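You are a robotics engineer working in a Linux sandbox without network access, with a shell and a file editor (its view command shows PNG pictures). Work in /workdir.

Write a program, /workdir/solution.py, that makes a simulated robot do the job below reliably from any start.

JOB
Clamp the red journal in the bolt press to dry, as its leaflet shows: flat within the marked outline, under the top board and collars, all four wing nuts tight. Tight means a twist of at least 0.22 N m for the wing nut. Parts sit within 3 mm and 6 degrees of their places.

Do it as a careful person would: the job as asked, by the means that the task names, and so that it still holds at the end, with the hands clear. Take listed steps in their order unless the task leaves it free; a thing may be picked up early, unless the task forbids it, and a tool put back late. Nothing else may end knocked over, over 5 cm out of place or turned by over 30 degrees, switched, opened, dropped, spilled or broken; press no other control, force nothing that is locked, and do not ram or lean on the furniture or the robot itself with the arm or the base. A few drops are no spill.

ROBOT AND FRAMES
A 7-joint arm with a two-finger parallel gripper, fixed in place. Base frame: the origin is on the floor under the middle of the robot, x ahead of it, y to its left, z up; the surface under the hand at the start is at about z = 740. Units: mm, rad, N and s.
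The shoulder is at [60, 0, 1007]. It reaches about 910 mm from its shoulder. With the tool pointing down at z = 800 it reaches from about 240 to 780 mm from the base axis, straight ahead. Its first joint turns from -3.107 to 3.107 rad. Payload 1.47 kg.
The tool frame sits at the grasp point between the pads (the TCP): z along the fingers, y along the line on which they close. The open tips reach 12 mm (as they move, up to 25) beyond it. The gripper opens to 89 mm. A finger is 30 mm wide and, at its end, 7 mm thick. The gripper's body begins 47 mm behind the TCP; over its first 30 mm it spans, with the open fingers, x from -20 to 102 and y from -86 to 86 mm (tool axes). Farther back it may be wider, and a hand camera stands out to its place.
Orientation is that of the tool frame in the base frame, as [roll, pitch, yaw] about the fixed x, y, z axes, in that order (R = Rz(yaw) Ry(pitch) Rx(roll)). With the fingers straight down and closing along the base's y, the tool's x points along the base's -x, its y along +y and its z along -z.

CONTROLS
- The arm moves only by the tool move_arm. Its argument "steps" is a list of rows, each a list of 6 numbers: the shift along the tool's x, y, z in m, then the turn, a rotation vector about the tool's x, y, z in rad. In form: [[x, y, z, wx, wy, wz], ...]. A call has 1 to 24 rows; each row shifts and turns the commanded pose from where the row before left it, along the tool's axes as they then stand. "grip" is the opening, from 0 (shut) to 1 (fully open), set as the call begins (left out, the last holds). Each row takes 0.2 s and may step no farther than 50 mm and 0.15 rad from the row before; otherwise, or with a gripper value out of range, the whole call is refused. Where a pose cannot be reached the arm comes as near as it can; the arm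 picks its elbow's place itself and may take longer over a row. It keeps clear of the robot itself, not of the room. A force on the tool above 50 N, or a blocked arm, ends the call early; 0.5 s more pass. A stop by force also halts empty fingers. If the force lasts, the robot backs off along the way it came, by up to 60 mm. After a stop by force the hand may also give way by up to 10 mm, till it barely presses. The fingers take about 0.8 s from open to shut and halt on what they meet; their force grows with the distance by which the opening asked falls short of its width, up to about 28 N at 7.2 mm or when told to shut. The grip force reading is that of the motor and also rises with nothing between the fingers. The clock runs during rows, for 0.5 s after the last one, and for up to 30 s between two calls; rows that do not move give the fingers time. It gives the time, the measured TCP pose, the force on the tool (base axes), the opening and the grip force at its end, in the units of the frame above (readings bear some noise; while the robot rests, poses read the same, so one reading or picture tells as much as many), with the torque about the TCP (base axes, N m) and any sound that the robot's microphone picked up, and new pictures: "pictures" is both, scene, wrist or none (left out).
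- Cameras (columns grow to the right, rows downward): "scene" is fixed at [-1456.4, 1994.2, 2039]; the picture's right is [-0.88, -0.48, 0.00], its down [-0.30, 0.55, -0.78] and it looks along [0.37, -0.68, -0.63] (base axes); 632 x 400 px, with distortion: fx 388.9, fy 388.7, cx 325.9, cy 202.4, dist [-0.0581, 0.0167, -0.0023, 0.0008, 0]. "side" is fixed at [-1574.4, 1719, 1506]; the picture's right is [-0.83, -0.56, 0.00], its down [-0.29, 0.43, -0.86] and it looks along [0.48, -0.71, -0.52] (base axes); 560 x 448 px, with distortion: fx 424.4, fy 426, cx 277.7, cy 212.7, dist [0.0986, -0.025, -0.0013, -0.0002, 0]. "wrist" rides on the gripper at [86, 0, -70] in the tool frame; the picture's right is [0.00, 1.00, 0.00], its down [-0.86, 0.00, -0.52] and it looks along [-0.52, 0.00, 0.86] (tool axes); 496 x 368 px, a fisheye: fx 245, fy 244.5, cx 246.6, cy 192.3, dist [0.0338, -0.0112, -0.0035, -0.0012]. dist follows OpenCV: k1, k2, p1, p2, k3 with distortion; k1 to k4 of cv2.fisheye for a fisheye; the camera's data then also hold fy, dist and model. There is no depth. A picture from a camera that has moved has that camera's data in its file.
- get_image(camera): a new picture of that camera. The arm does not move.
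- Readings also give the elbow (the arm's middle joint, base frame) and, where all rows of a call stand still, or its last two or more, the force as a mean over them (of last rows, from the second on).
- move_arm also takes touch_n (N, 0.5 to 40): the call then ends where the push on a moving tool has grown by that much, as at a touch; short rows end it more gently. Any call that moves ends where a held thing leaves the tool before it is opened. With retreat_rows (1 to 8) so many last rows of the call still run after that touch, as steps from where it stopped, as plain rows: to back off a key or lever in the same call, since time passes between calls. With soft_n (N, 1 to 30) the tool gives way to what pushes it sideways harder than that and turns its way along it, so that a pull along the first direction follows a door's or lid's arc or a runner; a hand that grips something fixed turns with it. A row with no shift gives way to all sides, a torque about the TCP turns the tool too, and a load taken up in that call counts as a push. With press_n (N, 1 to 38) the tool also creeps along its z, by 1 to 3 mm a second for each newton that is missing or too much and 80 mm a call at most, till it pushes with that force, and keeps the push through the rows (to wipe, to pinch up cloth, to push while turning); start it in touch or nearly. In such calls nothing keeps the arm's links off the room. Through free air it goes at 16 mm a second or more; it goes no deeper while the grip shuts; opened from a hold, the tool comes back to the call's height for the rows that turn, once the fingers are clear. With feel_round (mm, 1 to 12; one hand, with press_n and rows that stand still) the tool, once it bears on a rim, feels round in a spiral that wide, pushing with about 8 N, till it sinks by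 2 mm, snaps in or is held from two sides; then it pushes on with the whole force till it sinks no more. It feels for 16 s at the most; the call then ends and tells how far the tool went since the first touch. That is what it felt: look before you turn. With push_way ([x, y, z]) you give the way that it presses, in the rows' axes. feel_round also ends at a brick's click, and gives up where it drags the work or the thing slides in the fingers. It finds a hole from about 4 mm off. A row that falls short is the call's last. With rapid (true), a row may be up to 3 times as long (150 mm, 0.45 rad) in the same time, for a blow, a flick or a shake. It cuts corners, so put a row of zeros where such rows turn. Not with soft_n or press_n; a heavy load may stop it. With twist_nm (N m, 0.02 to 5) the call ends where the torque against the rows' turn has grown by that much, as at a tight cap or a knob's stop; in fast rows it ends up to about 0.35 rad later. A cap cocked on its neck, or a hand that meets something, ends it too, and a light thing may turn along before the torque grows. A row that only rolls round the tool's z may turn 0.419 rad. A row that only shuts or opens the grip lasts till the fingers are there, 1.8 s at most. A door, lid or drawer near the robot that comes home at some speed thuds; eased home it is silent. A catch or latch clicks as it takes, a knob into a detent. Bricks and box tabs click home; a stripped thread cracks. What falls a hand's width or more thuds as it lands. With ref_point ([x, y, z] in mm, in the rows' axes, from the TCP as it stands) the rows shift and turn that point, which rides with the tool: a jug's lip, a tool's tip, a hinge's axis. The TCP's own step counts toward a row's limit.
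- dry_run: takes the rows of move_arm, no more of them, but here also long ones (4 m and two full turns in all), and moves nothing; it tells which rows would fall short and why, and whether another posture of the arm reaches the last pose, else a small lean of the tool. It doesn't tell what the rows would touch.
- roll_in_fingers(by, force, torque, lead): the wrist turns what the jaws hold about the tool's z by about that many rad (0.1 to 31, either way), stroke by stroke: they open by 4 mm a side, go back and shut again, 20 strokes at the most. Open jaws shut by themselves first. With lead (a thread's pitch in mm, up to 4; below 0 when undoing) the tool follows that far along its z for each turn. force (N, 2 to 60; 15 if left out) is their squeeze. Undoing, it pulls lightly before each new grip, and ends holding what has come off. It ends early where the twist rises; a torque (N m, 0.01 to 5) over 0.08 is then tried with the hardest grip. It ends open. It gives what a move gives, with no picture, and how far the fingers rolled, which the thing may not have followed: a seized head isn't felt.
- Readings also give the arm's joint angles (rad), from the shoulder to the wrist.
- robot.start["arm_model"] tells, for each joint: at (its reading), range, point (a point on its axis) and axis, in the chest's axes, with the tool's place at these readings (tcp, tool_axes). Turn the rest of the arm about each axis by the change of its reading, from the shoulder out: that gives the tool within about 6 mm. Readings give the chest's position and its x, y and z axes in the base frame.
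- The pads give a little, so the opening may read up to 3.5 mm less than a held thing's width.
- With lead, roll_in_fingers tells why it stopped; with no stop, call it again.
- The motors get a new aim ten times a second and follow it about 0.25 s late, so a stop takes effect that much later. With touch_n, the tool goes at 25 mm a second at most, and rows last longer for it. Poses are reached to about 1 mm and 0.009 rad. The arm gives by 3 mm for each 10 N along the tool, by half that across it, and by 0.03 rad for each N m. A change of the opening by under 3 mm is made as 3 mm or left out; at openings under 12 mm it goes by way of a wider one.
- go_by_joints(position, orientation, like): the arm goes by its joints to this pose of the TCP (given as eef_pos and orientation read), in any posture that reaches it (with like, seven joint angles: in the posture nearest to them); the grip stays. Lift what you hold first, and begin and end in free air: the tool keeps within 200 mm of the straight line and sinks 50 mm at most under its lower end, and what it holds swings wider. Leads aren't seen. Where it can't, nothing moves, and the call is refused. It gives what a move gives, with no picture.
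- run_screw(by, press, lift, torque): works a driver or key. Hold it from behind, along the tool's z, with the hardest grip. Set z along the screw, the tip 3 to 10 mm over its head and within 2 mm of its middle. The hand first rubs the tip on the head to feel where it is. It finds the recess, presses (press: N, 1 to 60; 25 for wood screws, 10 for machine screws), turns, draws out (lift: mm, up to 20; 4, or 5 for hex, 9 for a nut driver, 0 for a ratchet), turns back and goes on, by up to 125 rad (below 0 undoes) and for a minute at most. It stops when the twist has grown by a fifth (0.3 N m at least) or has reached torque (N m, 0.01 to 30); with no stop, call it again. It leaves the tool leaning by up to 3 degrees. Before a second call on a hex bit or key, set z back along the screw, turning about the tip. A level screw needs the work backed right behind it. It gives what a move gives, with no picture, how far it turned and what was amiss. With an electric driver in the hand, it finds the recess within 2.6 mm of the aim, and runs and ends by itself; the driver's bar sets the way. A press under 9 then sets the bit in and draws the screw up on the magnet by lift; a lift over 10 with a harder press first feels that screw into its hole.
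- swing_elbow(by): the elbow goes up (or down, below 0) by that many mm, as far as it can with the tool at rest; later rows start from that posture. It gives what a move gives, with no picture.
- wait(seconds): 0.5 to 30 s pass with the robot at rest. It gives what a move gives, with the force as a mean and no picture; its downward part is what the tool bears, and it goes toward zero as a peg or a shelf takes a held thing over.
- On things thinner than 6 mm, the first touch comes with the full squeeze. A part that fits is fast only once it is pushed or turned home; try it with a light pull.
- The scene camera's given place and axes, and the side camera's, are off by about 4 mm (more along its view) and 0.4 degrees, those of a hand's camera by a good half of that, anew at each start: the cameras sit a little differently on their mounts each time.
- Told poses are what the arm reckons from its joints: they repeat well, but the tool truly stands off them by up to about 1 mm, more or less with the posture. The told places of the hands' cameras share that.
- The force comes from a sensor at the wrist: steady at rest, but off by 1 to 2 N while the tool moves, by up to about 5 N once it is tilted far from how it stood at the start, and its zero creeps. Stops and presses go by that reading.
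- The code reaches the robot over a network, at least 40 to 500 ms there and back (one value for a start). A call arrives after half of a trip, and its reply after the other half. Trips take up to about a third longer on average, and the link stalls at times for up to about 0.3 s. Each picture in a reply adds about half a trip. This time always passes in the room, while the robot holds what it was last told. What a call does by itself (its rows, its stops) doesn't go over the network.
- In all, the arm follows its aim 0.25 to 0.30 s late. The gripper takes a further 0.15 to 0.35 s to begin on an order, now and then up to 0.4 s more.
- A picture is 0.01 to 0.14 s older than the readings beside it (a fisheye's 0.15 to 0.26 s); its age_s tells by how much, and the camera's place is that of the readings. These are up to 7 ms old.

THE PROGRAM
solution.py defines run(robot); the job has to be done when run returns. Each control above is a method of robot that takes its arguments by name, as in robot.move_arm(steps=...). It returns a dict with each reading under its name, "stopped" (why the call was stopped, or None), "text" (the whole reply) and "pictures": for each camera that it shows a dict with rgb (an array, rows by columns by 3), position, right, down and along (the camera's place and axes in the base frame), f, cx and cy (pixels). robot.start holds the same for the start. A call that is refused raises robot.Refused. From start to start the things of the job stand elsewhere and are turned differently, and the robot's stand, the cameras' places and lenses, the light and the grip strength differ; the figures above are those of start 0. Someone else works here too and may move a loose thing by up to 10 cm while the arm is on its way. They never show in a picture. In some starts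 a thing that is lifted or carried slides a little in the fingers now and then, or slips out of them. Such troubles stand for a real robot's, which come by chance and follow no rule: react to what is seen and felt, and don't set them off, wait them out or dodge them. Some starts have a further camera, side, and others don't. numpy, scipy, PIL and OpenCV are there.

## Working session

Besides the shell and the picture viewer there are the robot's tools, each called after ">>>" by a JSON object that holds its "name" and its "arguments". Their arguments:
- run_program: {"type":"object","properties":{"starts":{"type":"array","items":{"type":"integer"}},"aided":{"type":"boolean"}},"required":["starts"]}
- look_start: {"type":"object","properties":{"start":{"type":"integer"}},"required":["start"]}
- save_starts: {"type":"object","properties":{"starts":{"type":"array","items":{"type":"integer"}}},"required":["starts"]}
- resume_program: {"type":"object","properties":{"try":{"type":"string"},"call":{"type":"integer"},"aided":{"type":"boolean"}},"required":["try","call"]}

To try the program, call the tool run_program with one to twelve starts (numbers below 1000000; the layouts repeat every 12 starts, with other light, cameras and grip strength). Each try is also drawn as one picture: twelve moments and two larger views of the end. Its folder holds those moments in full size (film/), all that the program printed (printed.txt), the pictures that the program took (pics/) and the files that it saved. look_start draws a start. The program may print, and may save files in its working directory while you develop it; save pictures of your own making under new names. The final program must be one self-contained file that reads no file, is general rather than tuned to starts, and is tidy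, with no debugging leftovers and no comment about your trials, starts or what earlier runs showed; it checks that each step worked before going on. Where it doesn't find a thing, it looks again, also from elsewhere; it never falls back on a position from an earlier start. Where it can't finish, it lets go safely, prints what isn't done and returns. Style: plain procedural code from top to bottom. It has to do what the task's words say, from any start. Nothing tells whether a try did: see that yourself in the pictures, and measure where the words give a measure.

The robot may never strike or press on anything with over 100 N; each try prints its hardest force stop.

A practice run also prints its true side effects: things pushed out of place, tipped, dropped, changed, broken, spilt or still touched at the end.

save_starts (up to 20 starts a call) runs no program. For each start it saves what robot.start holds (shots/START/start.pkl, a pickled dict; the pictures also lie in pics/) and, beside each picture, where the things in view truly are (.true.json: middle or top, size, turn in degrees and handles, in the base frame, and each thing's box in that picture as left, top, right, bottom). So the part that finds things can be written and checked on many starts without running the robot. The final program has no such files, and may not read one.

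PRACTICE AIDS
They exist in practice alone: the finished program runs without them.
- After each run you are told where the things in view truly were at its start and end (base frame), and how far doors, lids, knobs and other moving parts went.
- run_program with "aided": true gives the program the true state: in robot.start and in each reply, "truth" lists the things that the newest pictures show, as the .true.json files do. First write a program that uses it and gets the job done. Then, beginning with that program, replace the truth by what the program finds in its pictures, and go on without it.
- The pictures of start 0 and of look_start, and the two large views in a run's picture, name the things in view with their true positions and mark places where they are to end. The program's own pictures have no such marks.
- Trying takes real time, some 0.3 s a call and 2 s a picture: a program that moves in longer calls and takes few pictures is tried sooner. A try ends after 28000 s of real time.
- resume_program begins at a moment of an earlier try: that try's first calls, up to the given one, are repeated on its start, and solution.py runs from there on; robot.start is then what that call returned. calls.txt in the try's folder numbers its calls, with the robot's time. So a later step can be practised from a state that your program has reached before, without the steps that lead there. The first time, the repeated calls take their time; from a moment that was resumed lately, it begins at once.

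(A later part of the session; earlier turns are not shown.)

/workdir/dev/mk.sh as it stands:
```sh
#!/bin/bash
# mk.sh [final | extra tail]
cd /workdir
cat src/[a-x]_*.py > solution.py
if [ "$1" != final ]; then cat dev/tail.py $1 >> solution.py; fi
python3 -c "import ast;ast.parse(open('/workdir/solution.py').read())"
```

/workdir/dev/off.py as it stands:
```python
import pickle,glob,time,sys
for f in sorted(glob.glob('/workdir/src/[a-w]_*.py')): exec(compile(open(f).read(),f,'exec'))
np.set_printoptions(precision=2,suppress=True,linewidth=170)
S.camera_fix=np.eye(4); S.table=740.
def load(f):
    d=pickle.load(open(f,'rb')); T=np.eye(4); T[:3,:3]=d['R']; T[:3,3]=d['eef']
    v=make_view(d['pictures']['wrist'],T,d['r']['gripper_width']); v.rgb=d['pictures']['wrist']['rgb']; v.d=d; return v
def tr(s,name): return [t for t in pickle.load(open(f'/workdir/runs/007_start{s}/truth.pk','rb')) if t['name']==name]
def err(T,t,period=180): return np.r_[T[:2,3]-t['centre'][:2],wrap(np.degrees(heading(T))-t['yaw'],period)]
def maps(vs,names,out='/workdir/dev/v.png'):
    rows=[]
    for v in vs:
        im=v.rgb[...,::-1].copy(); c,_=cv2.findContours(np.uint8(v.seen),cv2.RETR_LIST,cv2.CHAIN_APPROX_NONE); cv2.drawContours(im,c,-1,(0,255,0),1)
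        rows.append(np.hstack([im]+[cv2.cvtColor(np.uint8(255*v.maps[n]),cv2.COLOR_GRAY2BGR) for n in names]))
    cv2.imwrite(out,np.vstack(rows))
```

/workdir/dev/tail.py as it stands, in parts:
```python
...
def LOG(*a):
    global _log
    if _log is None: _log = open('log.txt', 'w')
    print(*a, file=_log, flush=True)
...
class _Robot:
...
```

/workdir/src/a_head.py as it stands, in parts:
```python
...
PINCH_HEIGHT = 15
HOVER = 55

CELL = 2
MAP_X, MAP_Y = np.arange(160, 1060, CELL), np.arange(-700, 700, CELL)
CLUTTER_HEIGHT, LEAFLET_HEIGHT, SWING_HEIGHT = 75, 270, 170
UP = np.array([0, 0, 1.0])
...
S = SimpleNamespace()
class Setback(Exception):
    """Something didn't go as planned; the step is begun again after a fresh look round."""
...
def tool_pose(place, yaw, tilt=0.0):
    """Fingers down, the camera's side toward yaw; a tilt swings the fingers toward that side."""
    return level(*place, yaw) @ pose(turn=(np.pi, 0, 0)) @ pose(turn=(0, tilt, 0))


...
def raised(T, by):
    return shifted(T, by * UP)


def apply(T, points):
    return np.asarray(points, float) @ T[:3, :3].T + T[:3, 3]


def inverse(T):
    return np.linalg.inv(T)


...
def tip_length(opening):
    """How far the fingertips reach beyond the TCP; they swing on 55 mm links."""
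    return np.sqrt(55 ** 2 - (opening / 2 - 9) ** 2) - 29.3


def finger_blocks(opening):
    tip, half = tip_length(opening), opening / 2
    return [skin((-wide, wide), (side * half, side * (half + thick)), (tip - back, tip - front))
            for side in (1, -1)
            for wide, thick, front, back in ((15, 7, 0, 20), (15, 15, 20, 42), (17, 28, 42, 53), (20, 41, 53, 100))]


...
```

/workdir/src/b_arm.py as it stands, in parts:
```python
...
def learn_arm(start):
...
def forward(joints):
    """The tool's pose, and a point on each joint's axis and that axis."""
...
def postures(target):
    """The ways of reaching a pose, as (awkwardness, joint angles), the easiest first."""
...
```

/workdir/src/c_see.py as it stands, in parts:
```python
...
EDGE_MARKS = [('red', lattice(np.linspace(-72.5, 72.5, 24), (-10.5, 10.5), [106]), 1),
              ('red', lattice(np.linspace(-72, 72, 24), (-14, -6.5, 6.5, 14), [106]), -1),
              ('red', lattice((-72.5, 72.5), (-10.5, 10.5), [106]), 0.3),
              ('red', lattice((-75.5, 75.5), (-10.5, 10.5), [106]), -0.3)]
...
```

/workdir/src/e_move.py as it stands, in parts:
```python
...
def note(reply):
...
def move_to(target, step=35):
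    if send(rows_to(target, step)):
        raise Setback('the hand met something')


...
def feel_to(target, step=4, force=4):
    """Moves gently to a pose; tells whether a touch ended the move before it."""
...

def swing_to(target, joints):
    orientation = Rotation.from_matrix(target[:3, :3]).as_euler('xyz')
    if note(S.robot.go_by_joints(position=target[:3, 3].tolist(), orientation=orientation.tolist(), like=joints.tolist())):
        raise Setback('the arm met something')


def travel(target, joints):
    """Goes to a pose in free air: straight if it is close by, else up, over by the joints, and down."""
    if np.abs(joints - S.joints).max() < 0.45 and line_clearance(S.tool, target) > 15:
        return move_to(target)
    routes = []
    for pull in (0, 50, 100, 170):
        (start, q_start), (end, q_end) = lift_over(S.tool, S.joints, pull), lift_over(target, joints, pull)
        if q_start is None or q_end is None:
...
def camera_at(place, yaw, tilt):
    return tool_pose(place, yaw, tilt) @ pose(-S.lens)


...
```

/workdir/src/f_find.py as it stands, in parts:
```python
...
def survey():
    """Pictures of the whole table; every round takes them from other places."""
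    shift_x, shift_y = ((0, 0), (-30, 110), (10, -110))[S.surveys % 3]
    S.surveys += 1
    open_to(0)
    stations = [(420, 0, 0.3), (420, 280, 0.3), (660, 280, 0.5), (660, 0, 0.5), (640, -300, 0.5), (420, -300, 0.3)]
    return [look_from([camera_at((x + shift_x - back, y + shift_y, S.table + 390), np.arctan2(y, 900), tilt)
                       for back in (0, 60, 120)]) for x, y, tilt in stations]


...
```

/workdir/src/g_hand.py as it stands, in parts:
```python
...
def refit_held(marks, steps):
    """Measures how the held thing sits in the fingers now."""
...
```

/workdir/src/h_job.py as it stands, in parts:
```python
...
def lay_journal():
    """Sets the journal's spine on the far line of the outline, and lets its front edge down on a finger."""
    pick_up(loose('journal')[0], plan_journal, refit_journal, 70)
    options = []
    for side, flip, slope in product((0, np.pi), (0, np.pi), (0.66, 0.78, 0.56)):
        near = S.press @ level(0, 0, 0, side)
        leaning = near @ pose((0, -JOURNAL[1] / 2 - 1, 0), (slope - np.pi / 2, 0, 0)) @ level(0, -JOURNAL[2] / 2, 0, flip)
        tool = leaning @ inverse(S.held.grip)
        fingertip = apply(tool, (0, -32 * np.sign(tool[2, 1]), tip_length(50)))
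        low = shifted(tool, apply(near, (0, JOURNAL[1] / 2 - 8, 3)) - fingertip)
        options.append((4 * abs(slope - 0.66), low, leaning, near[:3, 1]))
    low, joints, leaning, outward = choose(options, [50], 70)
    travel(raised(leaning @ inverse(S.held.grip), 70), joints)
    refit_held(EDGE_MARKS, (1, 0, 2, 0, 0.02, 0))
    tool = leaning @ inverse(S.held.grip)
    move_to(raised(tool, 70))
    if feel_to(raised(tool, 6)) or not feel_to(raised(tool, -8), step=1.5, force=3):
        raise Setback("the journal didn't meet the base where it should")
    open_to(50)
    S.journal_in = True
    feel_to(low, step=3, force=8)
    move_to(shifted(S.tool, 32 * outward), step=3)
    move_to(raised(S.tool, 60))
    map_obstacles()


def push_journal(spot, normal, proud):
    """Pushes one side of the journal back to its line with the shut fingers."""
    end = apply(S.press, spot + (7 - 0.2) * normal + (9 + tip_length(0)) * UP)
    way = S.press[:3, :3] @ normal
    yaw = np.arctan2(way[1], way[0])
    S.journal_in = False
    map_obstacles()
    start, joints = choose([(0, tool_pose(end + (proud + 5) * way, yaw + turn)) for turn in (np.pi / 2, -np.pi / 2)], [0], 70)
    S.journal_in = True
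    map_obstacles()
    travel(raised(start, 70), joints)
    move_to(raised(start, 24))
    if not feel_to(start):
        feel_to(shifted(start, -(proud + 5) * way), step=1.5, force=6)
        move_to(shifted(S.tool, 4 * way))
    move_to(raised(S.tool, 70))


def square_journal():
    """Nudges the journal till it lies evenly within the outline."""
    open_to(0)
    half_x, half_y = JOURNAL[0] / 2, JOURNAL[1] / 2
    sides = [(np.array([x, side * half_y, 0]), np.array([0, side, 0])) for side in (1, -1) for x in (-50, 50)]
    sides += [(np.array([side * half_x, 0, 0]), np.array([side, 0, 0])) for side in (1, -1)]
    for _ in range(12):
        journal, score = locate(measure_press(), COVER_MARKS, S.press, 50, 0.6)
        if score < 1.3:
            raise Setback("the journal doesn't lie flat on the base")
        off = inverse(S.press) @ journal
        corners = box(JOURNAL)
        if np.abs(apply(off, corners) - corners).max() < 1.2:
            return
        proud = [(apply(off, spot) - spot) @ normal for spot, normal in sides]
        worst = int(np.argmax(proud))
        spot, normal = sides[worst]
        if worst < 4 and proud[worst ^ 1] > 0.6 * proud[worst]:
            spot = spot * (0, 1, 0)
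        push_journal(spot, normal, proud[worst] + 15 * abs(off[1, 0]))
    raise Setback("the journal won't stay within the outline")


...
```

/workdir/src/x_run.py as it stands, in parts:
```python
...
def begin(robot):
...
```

View /tmp/a.png

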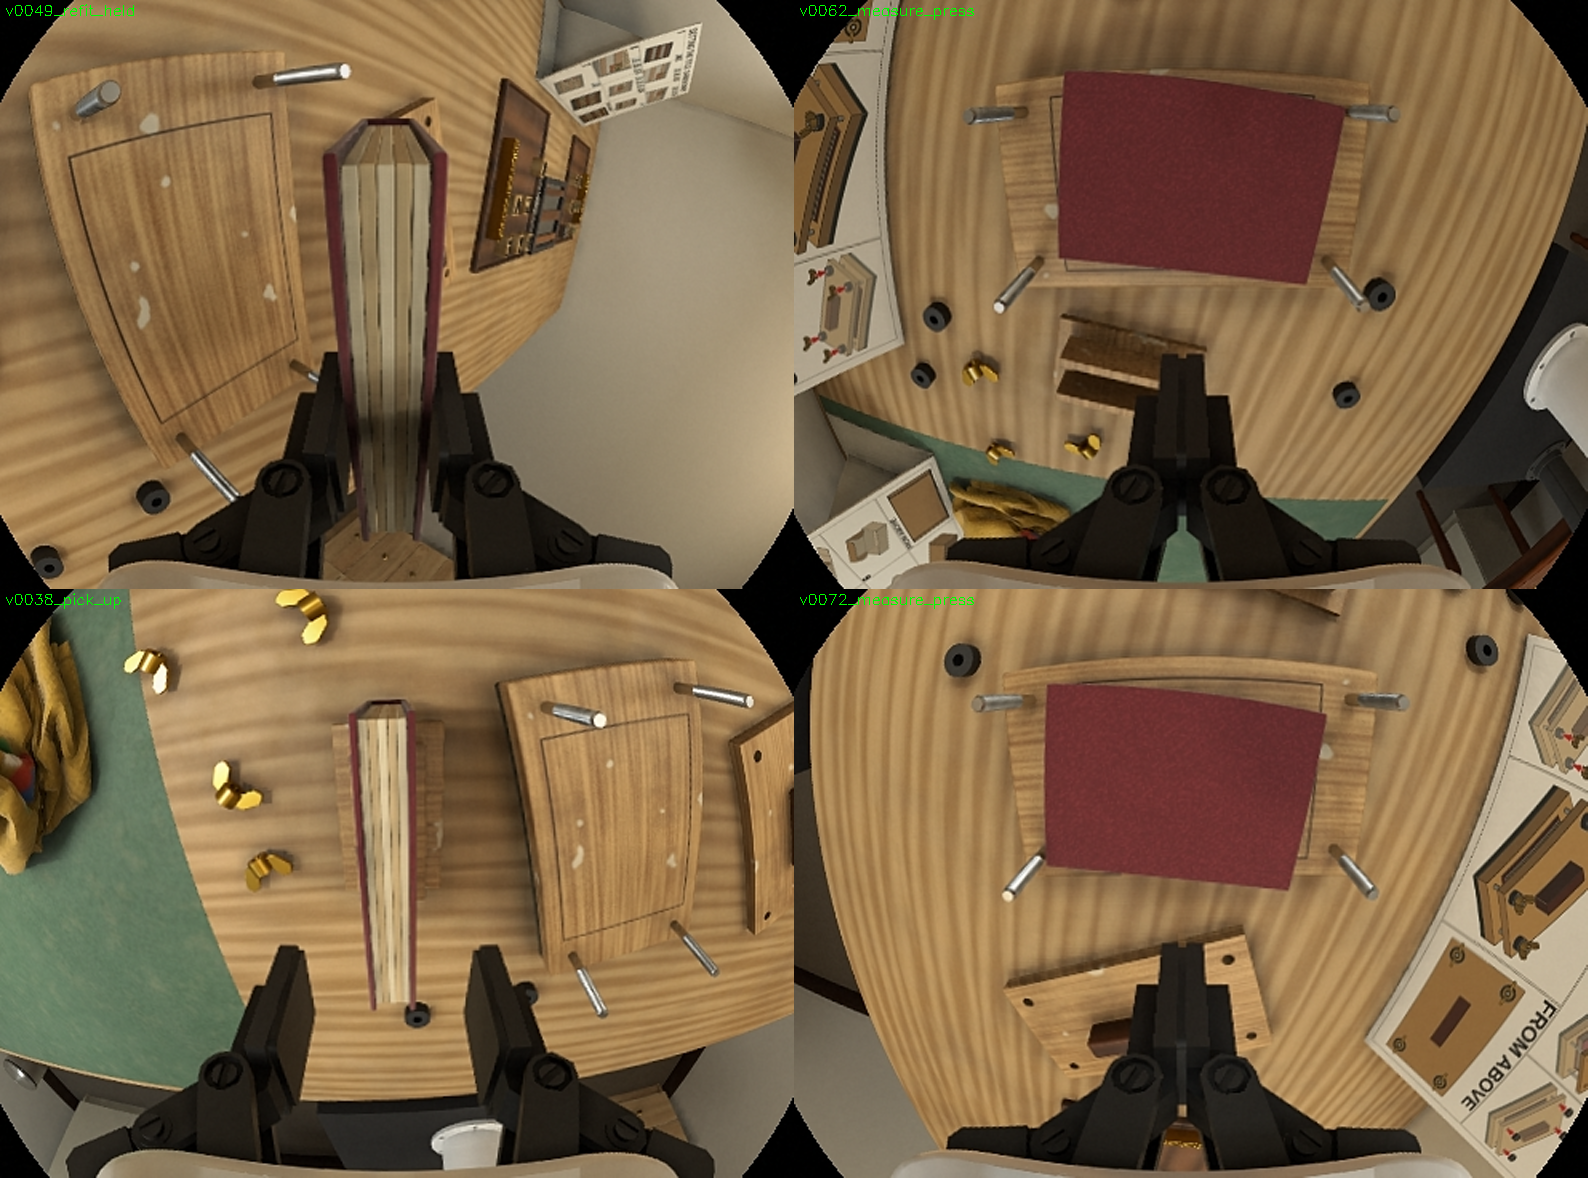

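```bash
cd /workdir; grep -n -B6 -A3 REFUSED runs/009_start0/log.txt | cut -c1-240 | head -40; tail -25 runs/009_start0/log.txt | cut -c1-160; grep -n go_by runs/009_start0/calls.txt | tail -4 | cut -c1-400
```

```text
277-  #192 307.1 look<look<look_from n1  [587.7, 111.9, 1024.3] y0.3 F[-0.1, 0.1, 0.0] Tz0.0 w0.0/23  
278-truth nut [531.0, 172.0, 748.0] -68 t90 | nut [594.0, 180.0, 748.0] 38 t90
279-  #193 308.8 swing_to<travel<look_from n0  [569.8, -177.8, 1024.9] y-18.8 F[-0.1, 0.2, 0.1] Tz-0.01 w0.0/22 q[-0.32 -0.12 -0.02  2.2   0.01  0.56 -0.02] 
280-  #194 309.7 move_to<travel<look_from n1  [570.1, -175.1, 1025.1] y-18.0 F[-0.3, 0.0, 0.2] Tz0.02 w0.0/23  
281-  #195 310.6 look<look<look_from n1  [570.0, -175.3, 1025.1] y-18.0 F[-0.2, 0.0, 0.2] Tz0.01 w0.0/22  
282-truth press [549.0, -85.0, 790.0] 12 t0 | journal [546.0, -94.0, 786.0] -175 t0
283:REFUSED go_by_joints it found no way there; nothing moved
284-  #197 312.9 swing_to<travel<look_from n0  [480.0, 0.6, 1070.1] y-0.2 F[0.3, 0.3, 0.2] Tz0.0 w0.0/23 q[-0.03 -0.2   0.03  1.96  0.    1.38  0.  ] 
285:REFUSED go_by_joints it found no way there; nothing moved
286-Traceback (most recent call last):
287-  File "solution.py", line 661, in travel
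288-    swing_to(end, q_end)
  File "solution.py", line 701, in survey
    return [look_from([camera_at((x + shift_x - back, y + shift_y, S.table + 390), np.arctan2(y, 900), tilt)
            ~~~~~~~~~^^^^^^^^^^^^^^^^^^^^^^^^^^^^^^^^^^^^^^^^^^^^^^^^^^^^^^^^^^^^^^^^^^^^^^^^^^^^^^^^^^^^^^^
                       for back in (0, 60, 120)]) for x, y, tilt in stations]
                       ^^^^^^^^^^^^^^^^^^^^^^^^^^
  File "solution.py", line 682, in look_from
    travel(*choose([(0.2 * rank, tool) for rank, tool in enumerate(poses)], [round(S.opening)], 0))
    ~~~~~~^^^^^^^^^^^^^^^^^^^^^^^^^^^^^^^^^^^^^^^^^^^^^^^^^^^^^^^^^^^^^^^^^^^^^^^^^^^^^^^^^^^^^^^^^
  File "solution.py", line 665, in travel
    swing_to(end, q_end)
    ~~~~~~~~^^^^^^^^^^^^
  File "solution.py", line 638, in swing_to
    if note(S.robot.go_by_joints(position=target[:3, 3].tolist(), orientation=orientation.tolist(), like=joints.tolist())):
            ~~~~~~~~~~~~~~~~~~~~^^^^^^^^^^^^^^^^^^^^^^^^^^^^^^^^^^^^^^^^^^^^^^^^^^^^^^^^^^^^^^^^^^^^^^^^^^^^^^^^^^^^^^^^^
  File "solution.py", line 1286, in call
    try: r = getattr(s.r, name)(**k)
             ~~~~~~~~~~~~~~~~~~^^^^^
    return self._answer()
           ~~~~~~~~~~~~^^
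Refused: it found no way there; nothing moved

END 312.9
187:187 301.9 s go_by_joints
190:190 305.2 s go_by_joints
193:193 308.8 s go_by_joints
196:196 312.9 s go_by_joints
```

```bash
cd /workdir; cat > dev/t9.py <<'E'
exec(open('/workdir/dev/off.py').read())
st=pickle.load(open('/workdir/shots/0/start.pkl','rb'))
S.held=None
note(dict(st,stopped=None)); learn_arm(st)
S.lens = apply(inverse(S.tool), st['pictures']['wrist']['position'])
S.joints=np.array([-0.32,-0.12,-0.02,2.2,0.01,0.56,-0.02])
T=camera_at((420-30,-300+110,740+390),np.arctan2(-300,900),0.3)
print(T, postures(T))
print(S.arm.low,S.arm.high)
E
python3 dev/t9.py; grep -n 'swing_to' runs/009_start0/log.txt | head -8 | cut -c1-200
```

```text
[[   0.91   -0.32    0.28  331.13]
 [  -0.3    -0.95   -0.09 -170.07]
 [   0.3     0.     -0.96 1035.51]
 [   0.      0.      0.      1.  ]] [(np.float64(0.3295433765452508), array([-0.59, -0.8 , -0.02,  2.59,  0.08,  1.07, -0.31])), (np.float64(0.33090730140206215), array([-0.59, -0.8 , -0.02,  2.59,  0.08,  1.07, -0.31])), (np.float64(0.3635670040056161), array([-0.64, -0.8 ,  0.02,  2.59,  0.12,  1.07, -0.35])), (np.float64(0.36753446038406296), array([-0.55, -0.8 , -0.05,  2.59,  0.05,  1.06, -0.29])), (np.float64(0.3746428363341209), array([-0.65, -0.8 ,  0.02,  2.59,  0.12,  1.07, -0.35])), (np.float64(0.4222983119637326), array([-0.51, -0.81, -0.08,  2.59,  0.01,  1.06, -0.26]))]
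[-2.93 -1.9  -2.93  0.07 -2.93 -1.54 -2.93] [2.93 1.94 2.93 3.04 2.93 2.99 2.93]
2:  #2 6.2 swing_to<travel<look_from n0  [357.7, 0.9, 1035.1] y0.1 F[-0.2, -0.1, -0.1] Tz0.01 w0.0/24 q[ 0.01 -0.9  -0.    2.64 -0.    1.11  0.  ] 
5:  #4 9.1 swing_to<travel<look_from n0  [360.4, 262.7, 1035.4] y17.5 F[0.1, -0.1, -0.2] Tz0.0 w0.0/23 q[ 0.8  -0.48 -0.01  2.38 -0.17  0.98  0.56] 
8:  #6 11.8 swing_to<travel<look_from n0  [619.8, 267.3, 1024.8] y17.5 F[-0.3, -0.3, -0.2] Tz0.02 w0.0/23 q[ 0.54  0.15 -0.08  1.87 -0.1   0.63  0.22] 
11:  #8 14.3 swing_to<travel<look_from n0  [617.4, -0.2, 1024.9] y0.0 F[-0.2, -0.7, -0.1] Tz0.04 w0.0/22 q[-0.03 -0.06  0.03  2.14  0.01  0.56 -0.01] 
14:  #10 17.7 swing_to<travel<look_from n0  [600.7, -285.5, 1024.8] y-18.3 F[-0.4, -0.1, 0.0] Tz0.02 w0.0/23 q[-0.5   0.12 -0.01  1.92  0.17  0.62 -0.3 ] 
17:  #12 21.3 swing_to<travel<look_from n0  [360.9, -280.1, 1035.3] y-18.6 F[-0.1, -0.2, -0.1] Tz0.01 w0.0/23 q[-0.77 -0.44 -0.04  2.35  0.15  0.96 -0.55] 
34:  #14 32.1 swing_to<travel<look_from n0  [538.3, -74.0, 935.4] y125.0 F[-0.2, 0.1, 0.0] Tz0.0 w0.0/23 q[-0.26  0.08  0.11  2.04 -0.01  1.02 -2.33] 
39:  #18 37.7 swing_to<travel<look_from n0  [556.1, -75.7, 935.5] y35.9 F[-0.1, -0.2, 0.1] Tz0.0 w0.0/22 q[-0.18  0.14  0.03  1.97 -0.01  1.04 -0.78] 
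```

View /workdir/runs/009_start0/film/11_313s.png

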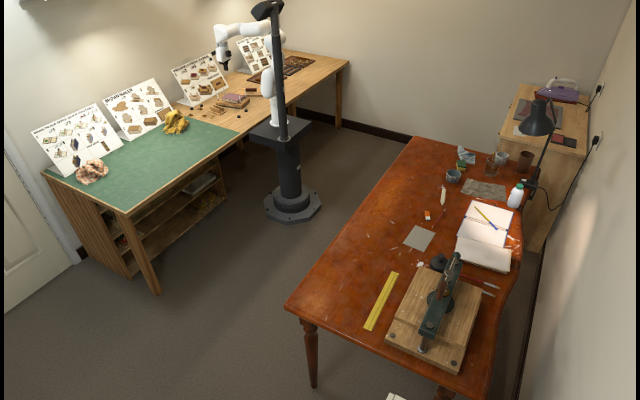

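```bash
cd /workdir; cat > dev/x1.py <<'E'

def run(robot):
    robot=_Robot(robot); begin(robot)
    for z in (1035,935):
      for r in (380,330,280):
        for az in (-0.7,-0.5,-0.3,0,0.3,0.6):
            T=tool_pose((r*np.cos(az),r*np.sin(az),z),az)
            p=postures(T)
            if not p: LOG('none',z,r,az); continue
            q=p[0][1]; el=forward(q)[1][3]
            try: swing_to(T,q); LOG('OK',z,r,az,q,el.round(),S.joints,S.reply['elbow'])
            except robot.Refused:
                try:
                    note(robot.go_by_joints(position=T[:3,3].tolist(),orientation=Rotation.from_matrix(T[:3,:3]).as_euler('xyz').tolist()))
                    LOG('FREE',z,r,az,q,el.round(),S.joints,S.reply['elbow'])
                except robot.Refused: LOG('NO',z,r,az,q,el.round())
E
dev/mk.sh dev/x1.py
```

```text
(no output)
```

>>> {"name": "run_program", "arguments": {"starts": [0]}}

```text
start 0: the program ran to its end; ended at 56 s after 42 calls; force stops 0; side effects: none; picture: runs/010_start0/film.png
truly, at the start (base frame, mm): bolt press middle [549.0, -85.0, 790.0], turned 12.0 degrees; red journal middle [565.0, 76.0, 801.0], turned 176.0 degrees; top board middle [549.0, -314.0, 762.0], turned -152.0 degrees; black collar middle [380.0, -33.0, 746.0], turned -26.0 degrees; black collar middle [738.0, 62.0, 746.0], turned 89.0 degrees; black collar middle [365.0, 69.0, 746.0], turned 100.0 degrees; black collar middle [767.0, 137.0, 746.0], turned 74.0 degrees; wing nut middle [531.0, 172.0, 748.0], turned -68.0 degrees; wing nut middle [594.0, 180.0, 748.0], turned 38.0 degrees; wing nut middle [691.0, 226.0, 748.0], turned -135.0 degrees; book rest middle [565.0, 76.0, 760.0], turned -94.0 degrees
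truly, at the end (base frame, mm): bolt press middle [549.0, -85.0, 790.0], turned 12.0 degrees; red journal middle [565.0, 76.0, 801.0], turned 176.0 degrees; top board middle [549.0, -314.0, 762.0], turned -152.0 degrees; black collar middle [380.0, -33.0, 746.0], turned -26.0 degrees; black collar middle [365.0, 69.0, 746.0], turned 100.0 degrees; wing nut middle [531.0, 172.0, 748.0], turned -68.0 degrees; book rest middle [565.0, 76.0, 760.0], turned -94.0 degrees
```

```bash
cd /workdir; grep -E '^(OK|FREE|NO|none)' runs/010_start0/log.txt | cut -c1-200
```

```text
OK 1035 380 -0.7 [-0.82 -0.49 -0.    2.31 -0.    1.32 -0.12] [  -2.   66. 1291.] [-0.79 -0.48 -0.02  2.3  -0.01  1.32 -0.11] [-3.8, 63.1, 1291.1]
OK 1035 380 -0.5 [-0.59 -0.51 -0.    2.33 -0.    1.33 -0.09] [ -22.   55. 1288.] [-0.6  -0.52  0.01  2.33  0.01  1.33 -0.09] [-21.3, 56.0, 1288.0]
OK 1035 380 -0.3 [-0.36 -0.53 -0.    2.34 -0.    1.34 -0.06] [ -37.   36. 1286.] [-0.35 -0.53 -0.01  2.34 -0.01  1.34 -0.05] [-37.8, 34.9, 1286.1]
OK 1035 380 0 [-0.   -0.55 -0.    2.35 -0.    1.34 -0.  ] [ -47.    0. 1285.] [-0.   -0.55  0.    2.35 -0.    1.34  0.  ] [-46.9, -0.1, 1285.0]
OK 1035 380 0.3 [ 0.35 -0.53  0.    2.34 -0.    1.34  0.05] [ -38.  -36. 1286.] [ 0.34 -0.53  0.01  2.34  0.    1.34  0.05] [-36.9, -33.9, 1286.0]
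OK 1035 380 0.6 [ 0.7  -0.5   0.    2.32  0.    1.33  0.1 ] [ -12.  -61. 1289.] [ 0.71 -0.5  -0.01  2.31 -0.    1.33  0.1 ] [-11.0, -61.9, 1289.0]
OK 1035 330 -0.7 [-0.83 -0.67 -0.    2.43 -0.    1.38 -0.13] [ -34.  104. 1270.] [-0.82 -0.67 -0.01  2.43 -0.01  1.39 -0.13] [-36.1, 102.1, 1269.9]
OK 1035 330 -0.5 [-0.6  -0.7  -0.    2.44 -0.    1.39 -0.1 ] [ -62.   84. 1265.] [-0.59 -0.7  -0.01  2.44 -0.    1.39 -0.1 ] [-63.0, 83.1, 1265.1]
OK 1035 330 -0.3 [-0.36 -0.72 -0.    2.46 -0.    1.4  -0.06] [ -83.   54. 1262.] [-0.35 -0.72 -0.01  2.46 -0.01  1.4  -0.05] [-84.9, 52.9, 1262.0]
OK 1035 330 0 [-0.   -0.73 -0.    2.46 -0.    1.41 -0.  ] [ -96.    0. 1260.] [ 0.   -0.73  0.    2.46  0.    1.41  0.  ] [-95.1, -0.0, 1261.1]
OK 1035 330 0.3 [ 0.36 -0.72  0.    2.46  0.    1.4   0.06] [ -83.  -54. 1262.] [ 0.35 -0.72  0.01  2.45  0.    1.41  0.07] [-82.8, -52.0, 1263.0]
OK 1035 330 0.6 [ 0.72 -0.68  0.    2.44  0.    1.39  0.12] [ -49.  -95. 1267.] [ 0.7  -0.68  0.01  2.43  0.01  1.39  0.11] [-50.0, -91.9, 1268.0]
FREE 1035 280 -0.7 [-0.86 -0.86 -0.01  2.53 -0.    1.47 -0.16] [ -63.  141. 1239.] [ 0.08 -1.09 -0.55  2.49 -0.48  1.66  0.46] [-176.0, -44.8, 1182.2]
FREE 1035 280 -0.5 [-0.62 -0.89 -0.01  2.54 -0.    1.49 -0.12] [ -99.  113. 1232.] [ 0.15 -1.04 -0.46  2.52 -0.4   1.61  0.39] [-164.0, -57.0, 1194.0]
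FREE 1035 280 -0.3 [-0.38 -0.91 -0.    2.55 -0.    1.5  -0.08] [-126.   73. 1228.] [ 0.23 -1.   -0.36  2.54 -0.31  1.58  0.32] [-150.0, -66.9, 1207.0]
OK 1035 280 0 [-0.   -0.93 -0.    2.56 -0.    1.51 -0.  ] [-143.    0. 1225.] [ 0.   -0.92  0.    2.56 -0.    1.51  0.  ] [-141.8, 0.0, 1225.9]
OK 1035 280 0.3 [ 0.37 -0.91  0.    2.55  0.    1.5   0.08] [-126.  -73. 1228.] [ 0.36 -0.91  0.01  2.55  0.01  1.5   0.07] [-126.0, -70.1, 1228.0]
OK 1035 280 0.6 [ 0.74 -0.88  0.01  2.54  0.    1.48  0.14] [ -82. -128. 1235.] [ 0.73 -0.87  0.01  2.53  0.01  1.49  0.14] [-82.0, -125.8, 1235.9]
OK 935 380 -0.7 [-0.82 -0.42  0.    2.55 -0.    1.02 -0.12] [  11.   52. 1296.] [-0.83 -0.42  0.01  2.54  0.    1.02 -0.12] [12.1, 52.0, 1296.1]
OK 935 380 -0.5 [-0.59 -0.45 -0.    2.57 -0.    1.02 -0.09] [  -7.   45. 1294.] [-0.6  -0.45  0.01  2.57  0.    1.02 -0.09] [-6.0, 46.1, 1294.0]
OK 935 380 -0.3 [-0.36 -0.47 -0.    2.58 -0.    1.03 -0.06] [ -21.   30. 1292.] [-0.35 -0.47 -0.01  2.58 -0.01  1.03 -0.05] [-22.0, 29.1, 1292.1]
OK 935 380 0 [-0.   -0.48 -0.    2.59 -0.    1.03 -0.  ] [ -30.    0. 1291.] [-0.01 -0.48  0.01  2.59  0.    1.04 -0.  ] [-29.0, 1.1, 1291.0]
OK 935 380 0.3 [ 0.35 -0.47 -0.    2.58 -0.    1.03  0.05] [ -21.  -30. 1292.] [ 0.36 -0.47  0.    2.58 -0.01  1.03  0.06] [-21.0, -30.0, 1292.0]
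OK 935 380 0.6 [ 0.7  -0.44 -0.    2.56 -0.    1.02  0.1 ] [   2.  -49. 1295.] [ 0.68 -0.43  0.03  2.55  0.01  1.03  0.1 ] [0.1, -47.1, 1295.1]
OK 935 330 -0.7 [-0.83 -0.62 -0.    2.69 -0.    1.08 -0.13] [ -26.   94. 1276.] [-0.81 -0.62 -0.03  2.68 -0.01  1.08 -0.13] [-28.9, 91.1, 1276.1]
OK 935 330 -0.5 [-0.6  -0.65 -0.    2.71 -0.    1.09 -0.1 ] [ -53.   77. 1272.] [-0.59 -0.65 -0.01  2.7  -0.01  1.09 -0.09] [-53.2, 76.0, 1272.1]
OK 935 330 -0.3 [-0.36 -0.68 -0.    2.72 -0.    1.1  -0.06] [ -74.   51. 1268.] [-0.36 -0.68 -0.    2.72 -0.01  1.1  -0.06] [-74.0, 50.0, 1267.9]
OK 935 330 0 [-0.   -0.69 -0.    2.73 -0.    1.11 -0.  ] [ -87.    0. 1266.] [-0.   -0.7   0.    2.73  0.    1.11 -0.01] [-88.0, 0.0, 1264.9]
OK 935 330 0.3 [ 0.36 -0.68  0.    2.72  0.    1.1   0.06] [ -74.  -51. 1268.] [ 0.36 -0.68  0.01  2.72  0.    1.1   0.07] [-73.9, -51.0, 1268.0]
OK 935 330 0.6 [ 0.72 -0.64  0.    2.7   0.    1.08  0.12] [ -40.  -87. 1274.] [ 0.7  -0.64  0.02  2.69  0.01  1.09  0.1 ] [-42.0, -84.9, 1273.1]
FREE 935 280 -0.7 [-0.86 -0.85 -0.01  2.81 -0.    1.18 -0.16] [ -61.  140. 1240.] [-0.02 -1.1  -0.69  2.76 -0.61  1.41  0.44] [-184.0, -27.9, 1175.9]
FREE 935 280 -0.5 [-0.62 -0.89 -0.    2.83 -0.    1.2  -0.12] [ -98.  113. 1233.] [ 0.08 -1.06 -0.58  2.79 -0.52  1.36  0.39] [-171.1, -47.0, 1188.1]
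FREE 935 280 -0.3 [-0.38 -0.92 -0.    2.84 -0.    1.22 -0.08] [-127.   74. 1227.] [ 0.18 -1.03 -0.47  2.82 -0.42  1.32  0.34] [-158.0, -65.1, 1199.2]
OK 935 280 0 [-0.   -0.94 -0.    2.85 -0.    1.23 -0.  ] [-145.    0. 1223.] [ 0.   -0.94  0.01  2.85  0.    1.23  0.  ] [-145.0, -0.2, 1223.1]
OK 935 280 0.3 [ 0.38 -0.92  0.    2.84  0.    1.22  0.08] [-127.  -74. 1227.] [ 0.38 -0.92  0.01  2.84  0.    1.22  0.08] [-127.1, -74.1, 1227.0]
OK 935 280 0.6 [ 0.74 -0.87  0.    2.82  0.    1.19  0.14] [ -80. -128. 1236.] [ 0.72 -0.86  0.02  2.81  0.02  1.2   0.13] [-81.8, -124.1, 1236.8]
```

```bash
cd /workdir; python3 - <<'E'
import re
def sub(f,a,b):
    s=open(f).read(); assert s.count(a)==1,(f,a,s.count(a)); open(f,'w').write(s.replace(a,b))
sub('src/a_head.py',"((15, 7, 0, 20), (15, 15, 20, 42), (17, 28, 42, 53), (20, 41, 53, 100))","FINGER")
sub('src/a_head.py',"HOVER = 55\n","HOVER = 55\n# A finger from its tip back, in blocks: half width, thickness, and where the block begins and ends.\nFINGER = [(15, 8, 0, 4), (15, 11, 4, 11), (15, 15, 11, 42), (17, 28, 42, 53), (20, 41, 53, 100)]\n")
sub('src/e_move.py','''def swing_to(target, joints):
    orientation = Rotation.from_matrix(target[:3, :3]).as_euler('xyz')
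    if note(S.robot.go_by_joints(position=target[:3, 3].tolist(), orientation=orientation.tolist(), like=joints.tolist())):
        raise Setback('the arm met something')
''','''def swing_to(target, joints):
    """Goes to a pose by the joints, in the given posture or else in any; tells whether there was a way."""
    orientation = Rotation.from_matrix(target[:3, :3]).as_euler('xyz').tolist()
    for posture in (dict(like=joints.tolist()), {}):
        try:
            reply = S.robot.go_by_joints(position=target[:3, 3].tolist(), orientation=orientation, **posture)
        except S.robot.Refused:
            continue
        if note(reply):
            raise Setback('the arm met something')
        return True
    return False
''')
sub('src/e_move.py','''    try:
        swing_to(end, q_end)
    except S.robot.Refused:
        home = tool_pose((480, 0, S.table + 330), 0)
        swing_to(home, postures(home)[0][1])
        swing_to(end, q_end)
''','''    if not swing_to(end, q_end):
        home = tool_pose((480, 0, S.table + 330), 0)
        if not (swing_to(home, postures(home)[0][1]) and swing_to(end, q_end)):
            raise Setback('no way there')
''')
sub('src/f_find.py',"((0, 0), (-30, 110), (10, -110))","((0, 0), (20, 110), (10, -110))")
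sub('src/h_job.py','''    travel(raised(leaning @ inverse(S.held.grip), 70), joints)
    refit_held(EDGE_MARKS, (1, 0, 2, 0, 0.02, 0))
    tool = leaning @ inverse(S.held.grip)
    move_to(raised(tool, 70))
    if feel_to(raised(tool, 6)) or not''','''    tool = leaning @ inverse(S.held.grip)
    travel(raised(tool, 70), joints)
    if feel_to(raised(tool, 14)) or not''')
sub('src/h_job.py','''    """Pushes one side of the journal back to its line with the shut fingers."""
    end = apply(S.press, spot + (7 - 0.2) * normal + (9 + tip_length(0)) * UP)''','''    """Pushes one side of the journal back to its line with the edges of the shut fingers."""
    end = apply(S.press, spot + (FINGER[0][0] - 0.2) * normal + (14 + tip_length(0)) * UP)''')
sub('src/h_job.py',"for turn in (np.pi / 2, -np.pi / 2)], [0], 70)","for turn in (0, np.pi)], [0], 70)")
sub('src/h_job.py',"for x in (-50, 50)]","for x in (-42, 42)]")
E
dev/mk.sh
```

```text
(no output)
```

>>> {"name": "run_program", "arguments": {"starts": [0], "aided": true}}

```text
start 0: the program ran to its end; ended at 730 s after 399 calls; force stops 0; side effects: none; picture: runs/011_start0/film.png
truly, at the start (base frame, mm): bolt press middle [549.0, -85.0, 790.0], turned 12.0 degrees; red journal middle [565.0, 76.0, 801.0], turned 176.0 degrees; top board middle [549.0, -314.0, 762.0], turned -152.0 degrees; black collar middle [380.0, -33.0, 746.0], turned -26.0 degrees; black collar middle [738.0, 62.0, 746.0], turned 89.0 degrees; black collar middle [365.0, 69.0, 746.0], turned 100.0 degrees; black collar middle [767.0, 137.0, 746.0], turned 74.0 degrees; wing nut middle [531.0, 172.0, 748.0], turned -68.0 degrees; wing nut middle [594.0, 180.0, 748.0], turned 38.0 degrees; wing nut middle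 [691.0, 226.0, 748.0], turned -135.0 degrees; book rest middle [565.0, 76.0, 760.0], turned -94.0 degrees
truly, at the end (base frame, mm): bolt press middle [549.0, -85.0, 790.0], turned 12.0 degrees; red journal middle [548.0, -85.0, 786.0], turned -168.0 degrees; top board middle [548.0, -85.0, 820.0], turned 12.0 degrees; black collar middle [632.0, -19.0, 820.0], turned -16.0 degrees; black collar middle [652.0, -113.0, 820.0], turned 76.0 degrees; black collar middle [468.0, -152.0, 820.0], turned 46.0 degrees; wing nut middle [532.0, 176.0, 748.0], turned -67.0 degrees; wing nut middle [594.0, 180.0, 748.0], turned 38.0 degrees; wing nut middle [700.0, 114.0, 748.0], turned -154.0 degrees; book rest middle [565.0, 76.0, 760.0], turned -93.0 degrees; press leaflet middle [882.0, -106.0, 873.0], turned -90.0 degrees; brass rule middle [595.0, -530.0, 756.0], turned 0.0 degrees
Setback: no way there.
Setback: the collar slipped out of the fingers.
Setback: the collar slipped out of the fingers.
Setback: no clear way to grasp the collar.
Setback: no clear way to grasp the collar.
Setback: no clear way to grasp the collar.
Setback: no clear way to grasp the collar.
Setback: no clear way to grasp the collar.
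Setback: no clear way to grasp the collar.
Traceback (most recent call last):
  File "solution.py", line 1334, in run
    try: _run(_Robot(robot))
         ~~~~^^^^^^^^^^^^^^^
  File "solution.py", line 1265, in run
    persist(put_collar_on, bolt)
    ~~~~~~~^^^^^^^^^^^^^^^^^^^^^
  File "solution.py", line 1307, in w
    try: r = fn(*a, **k)
             ~~^^^^^^^^^
  File "solution.py", line 1241, in persist
    raise Setback('too many setbacks')
<run_path>.Setback: too many setbacks
```

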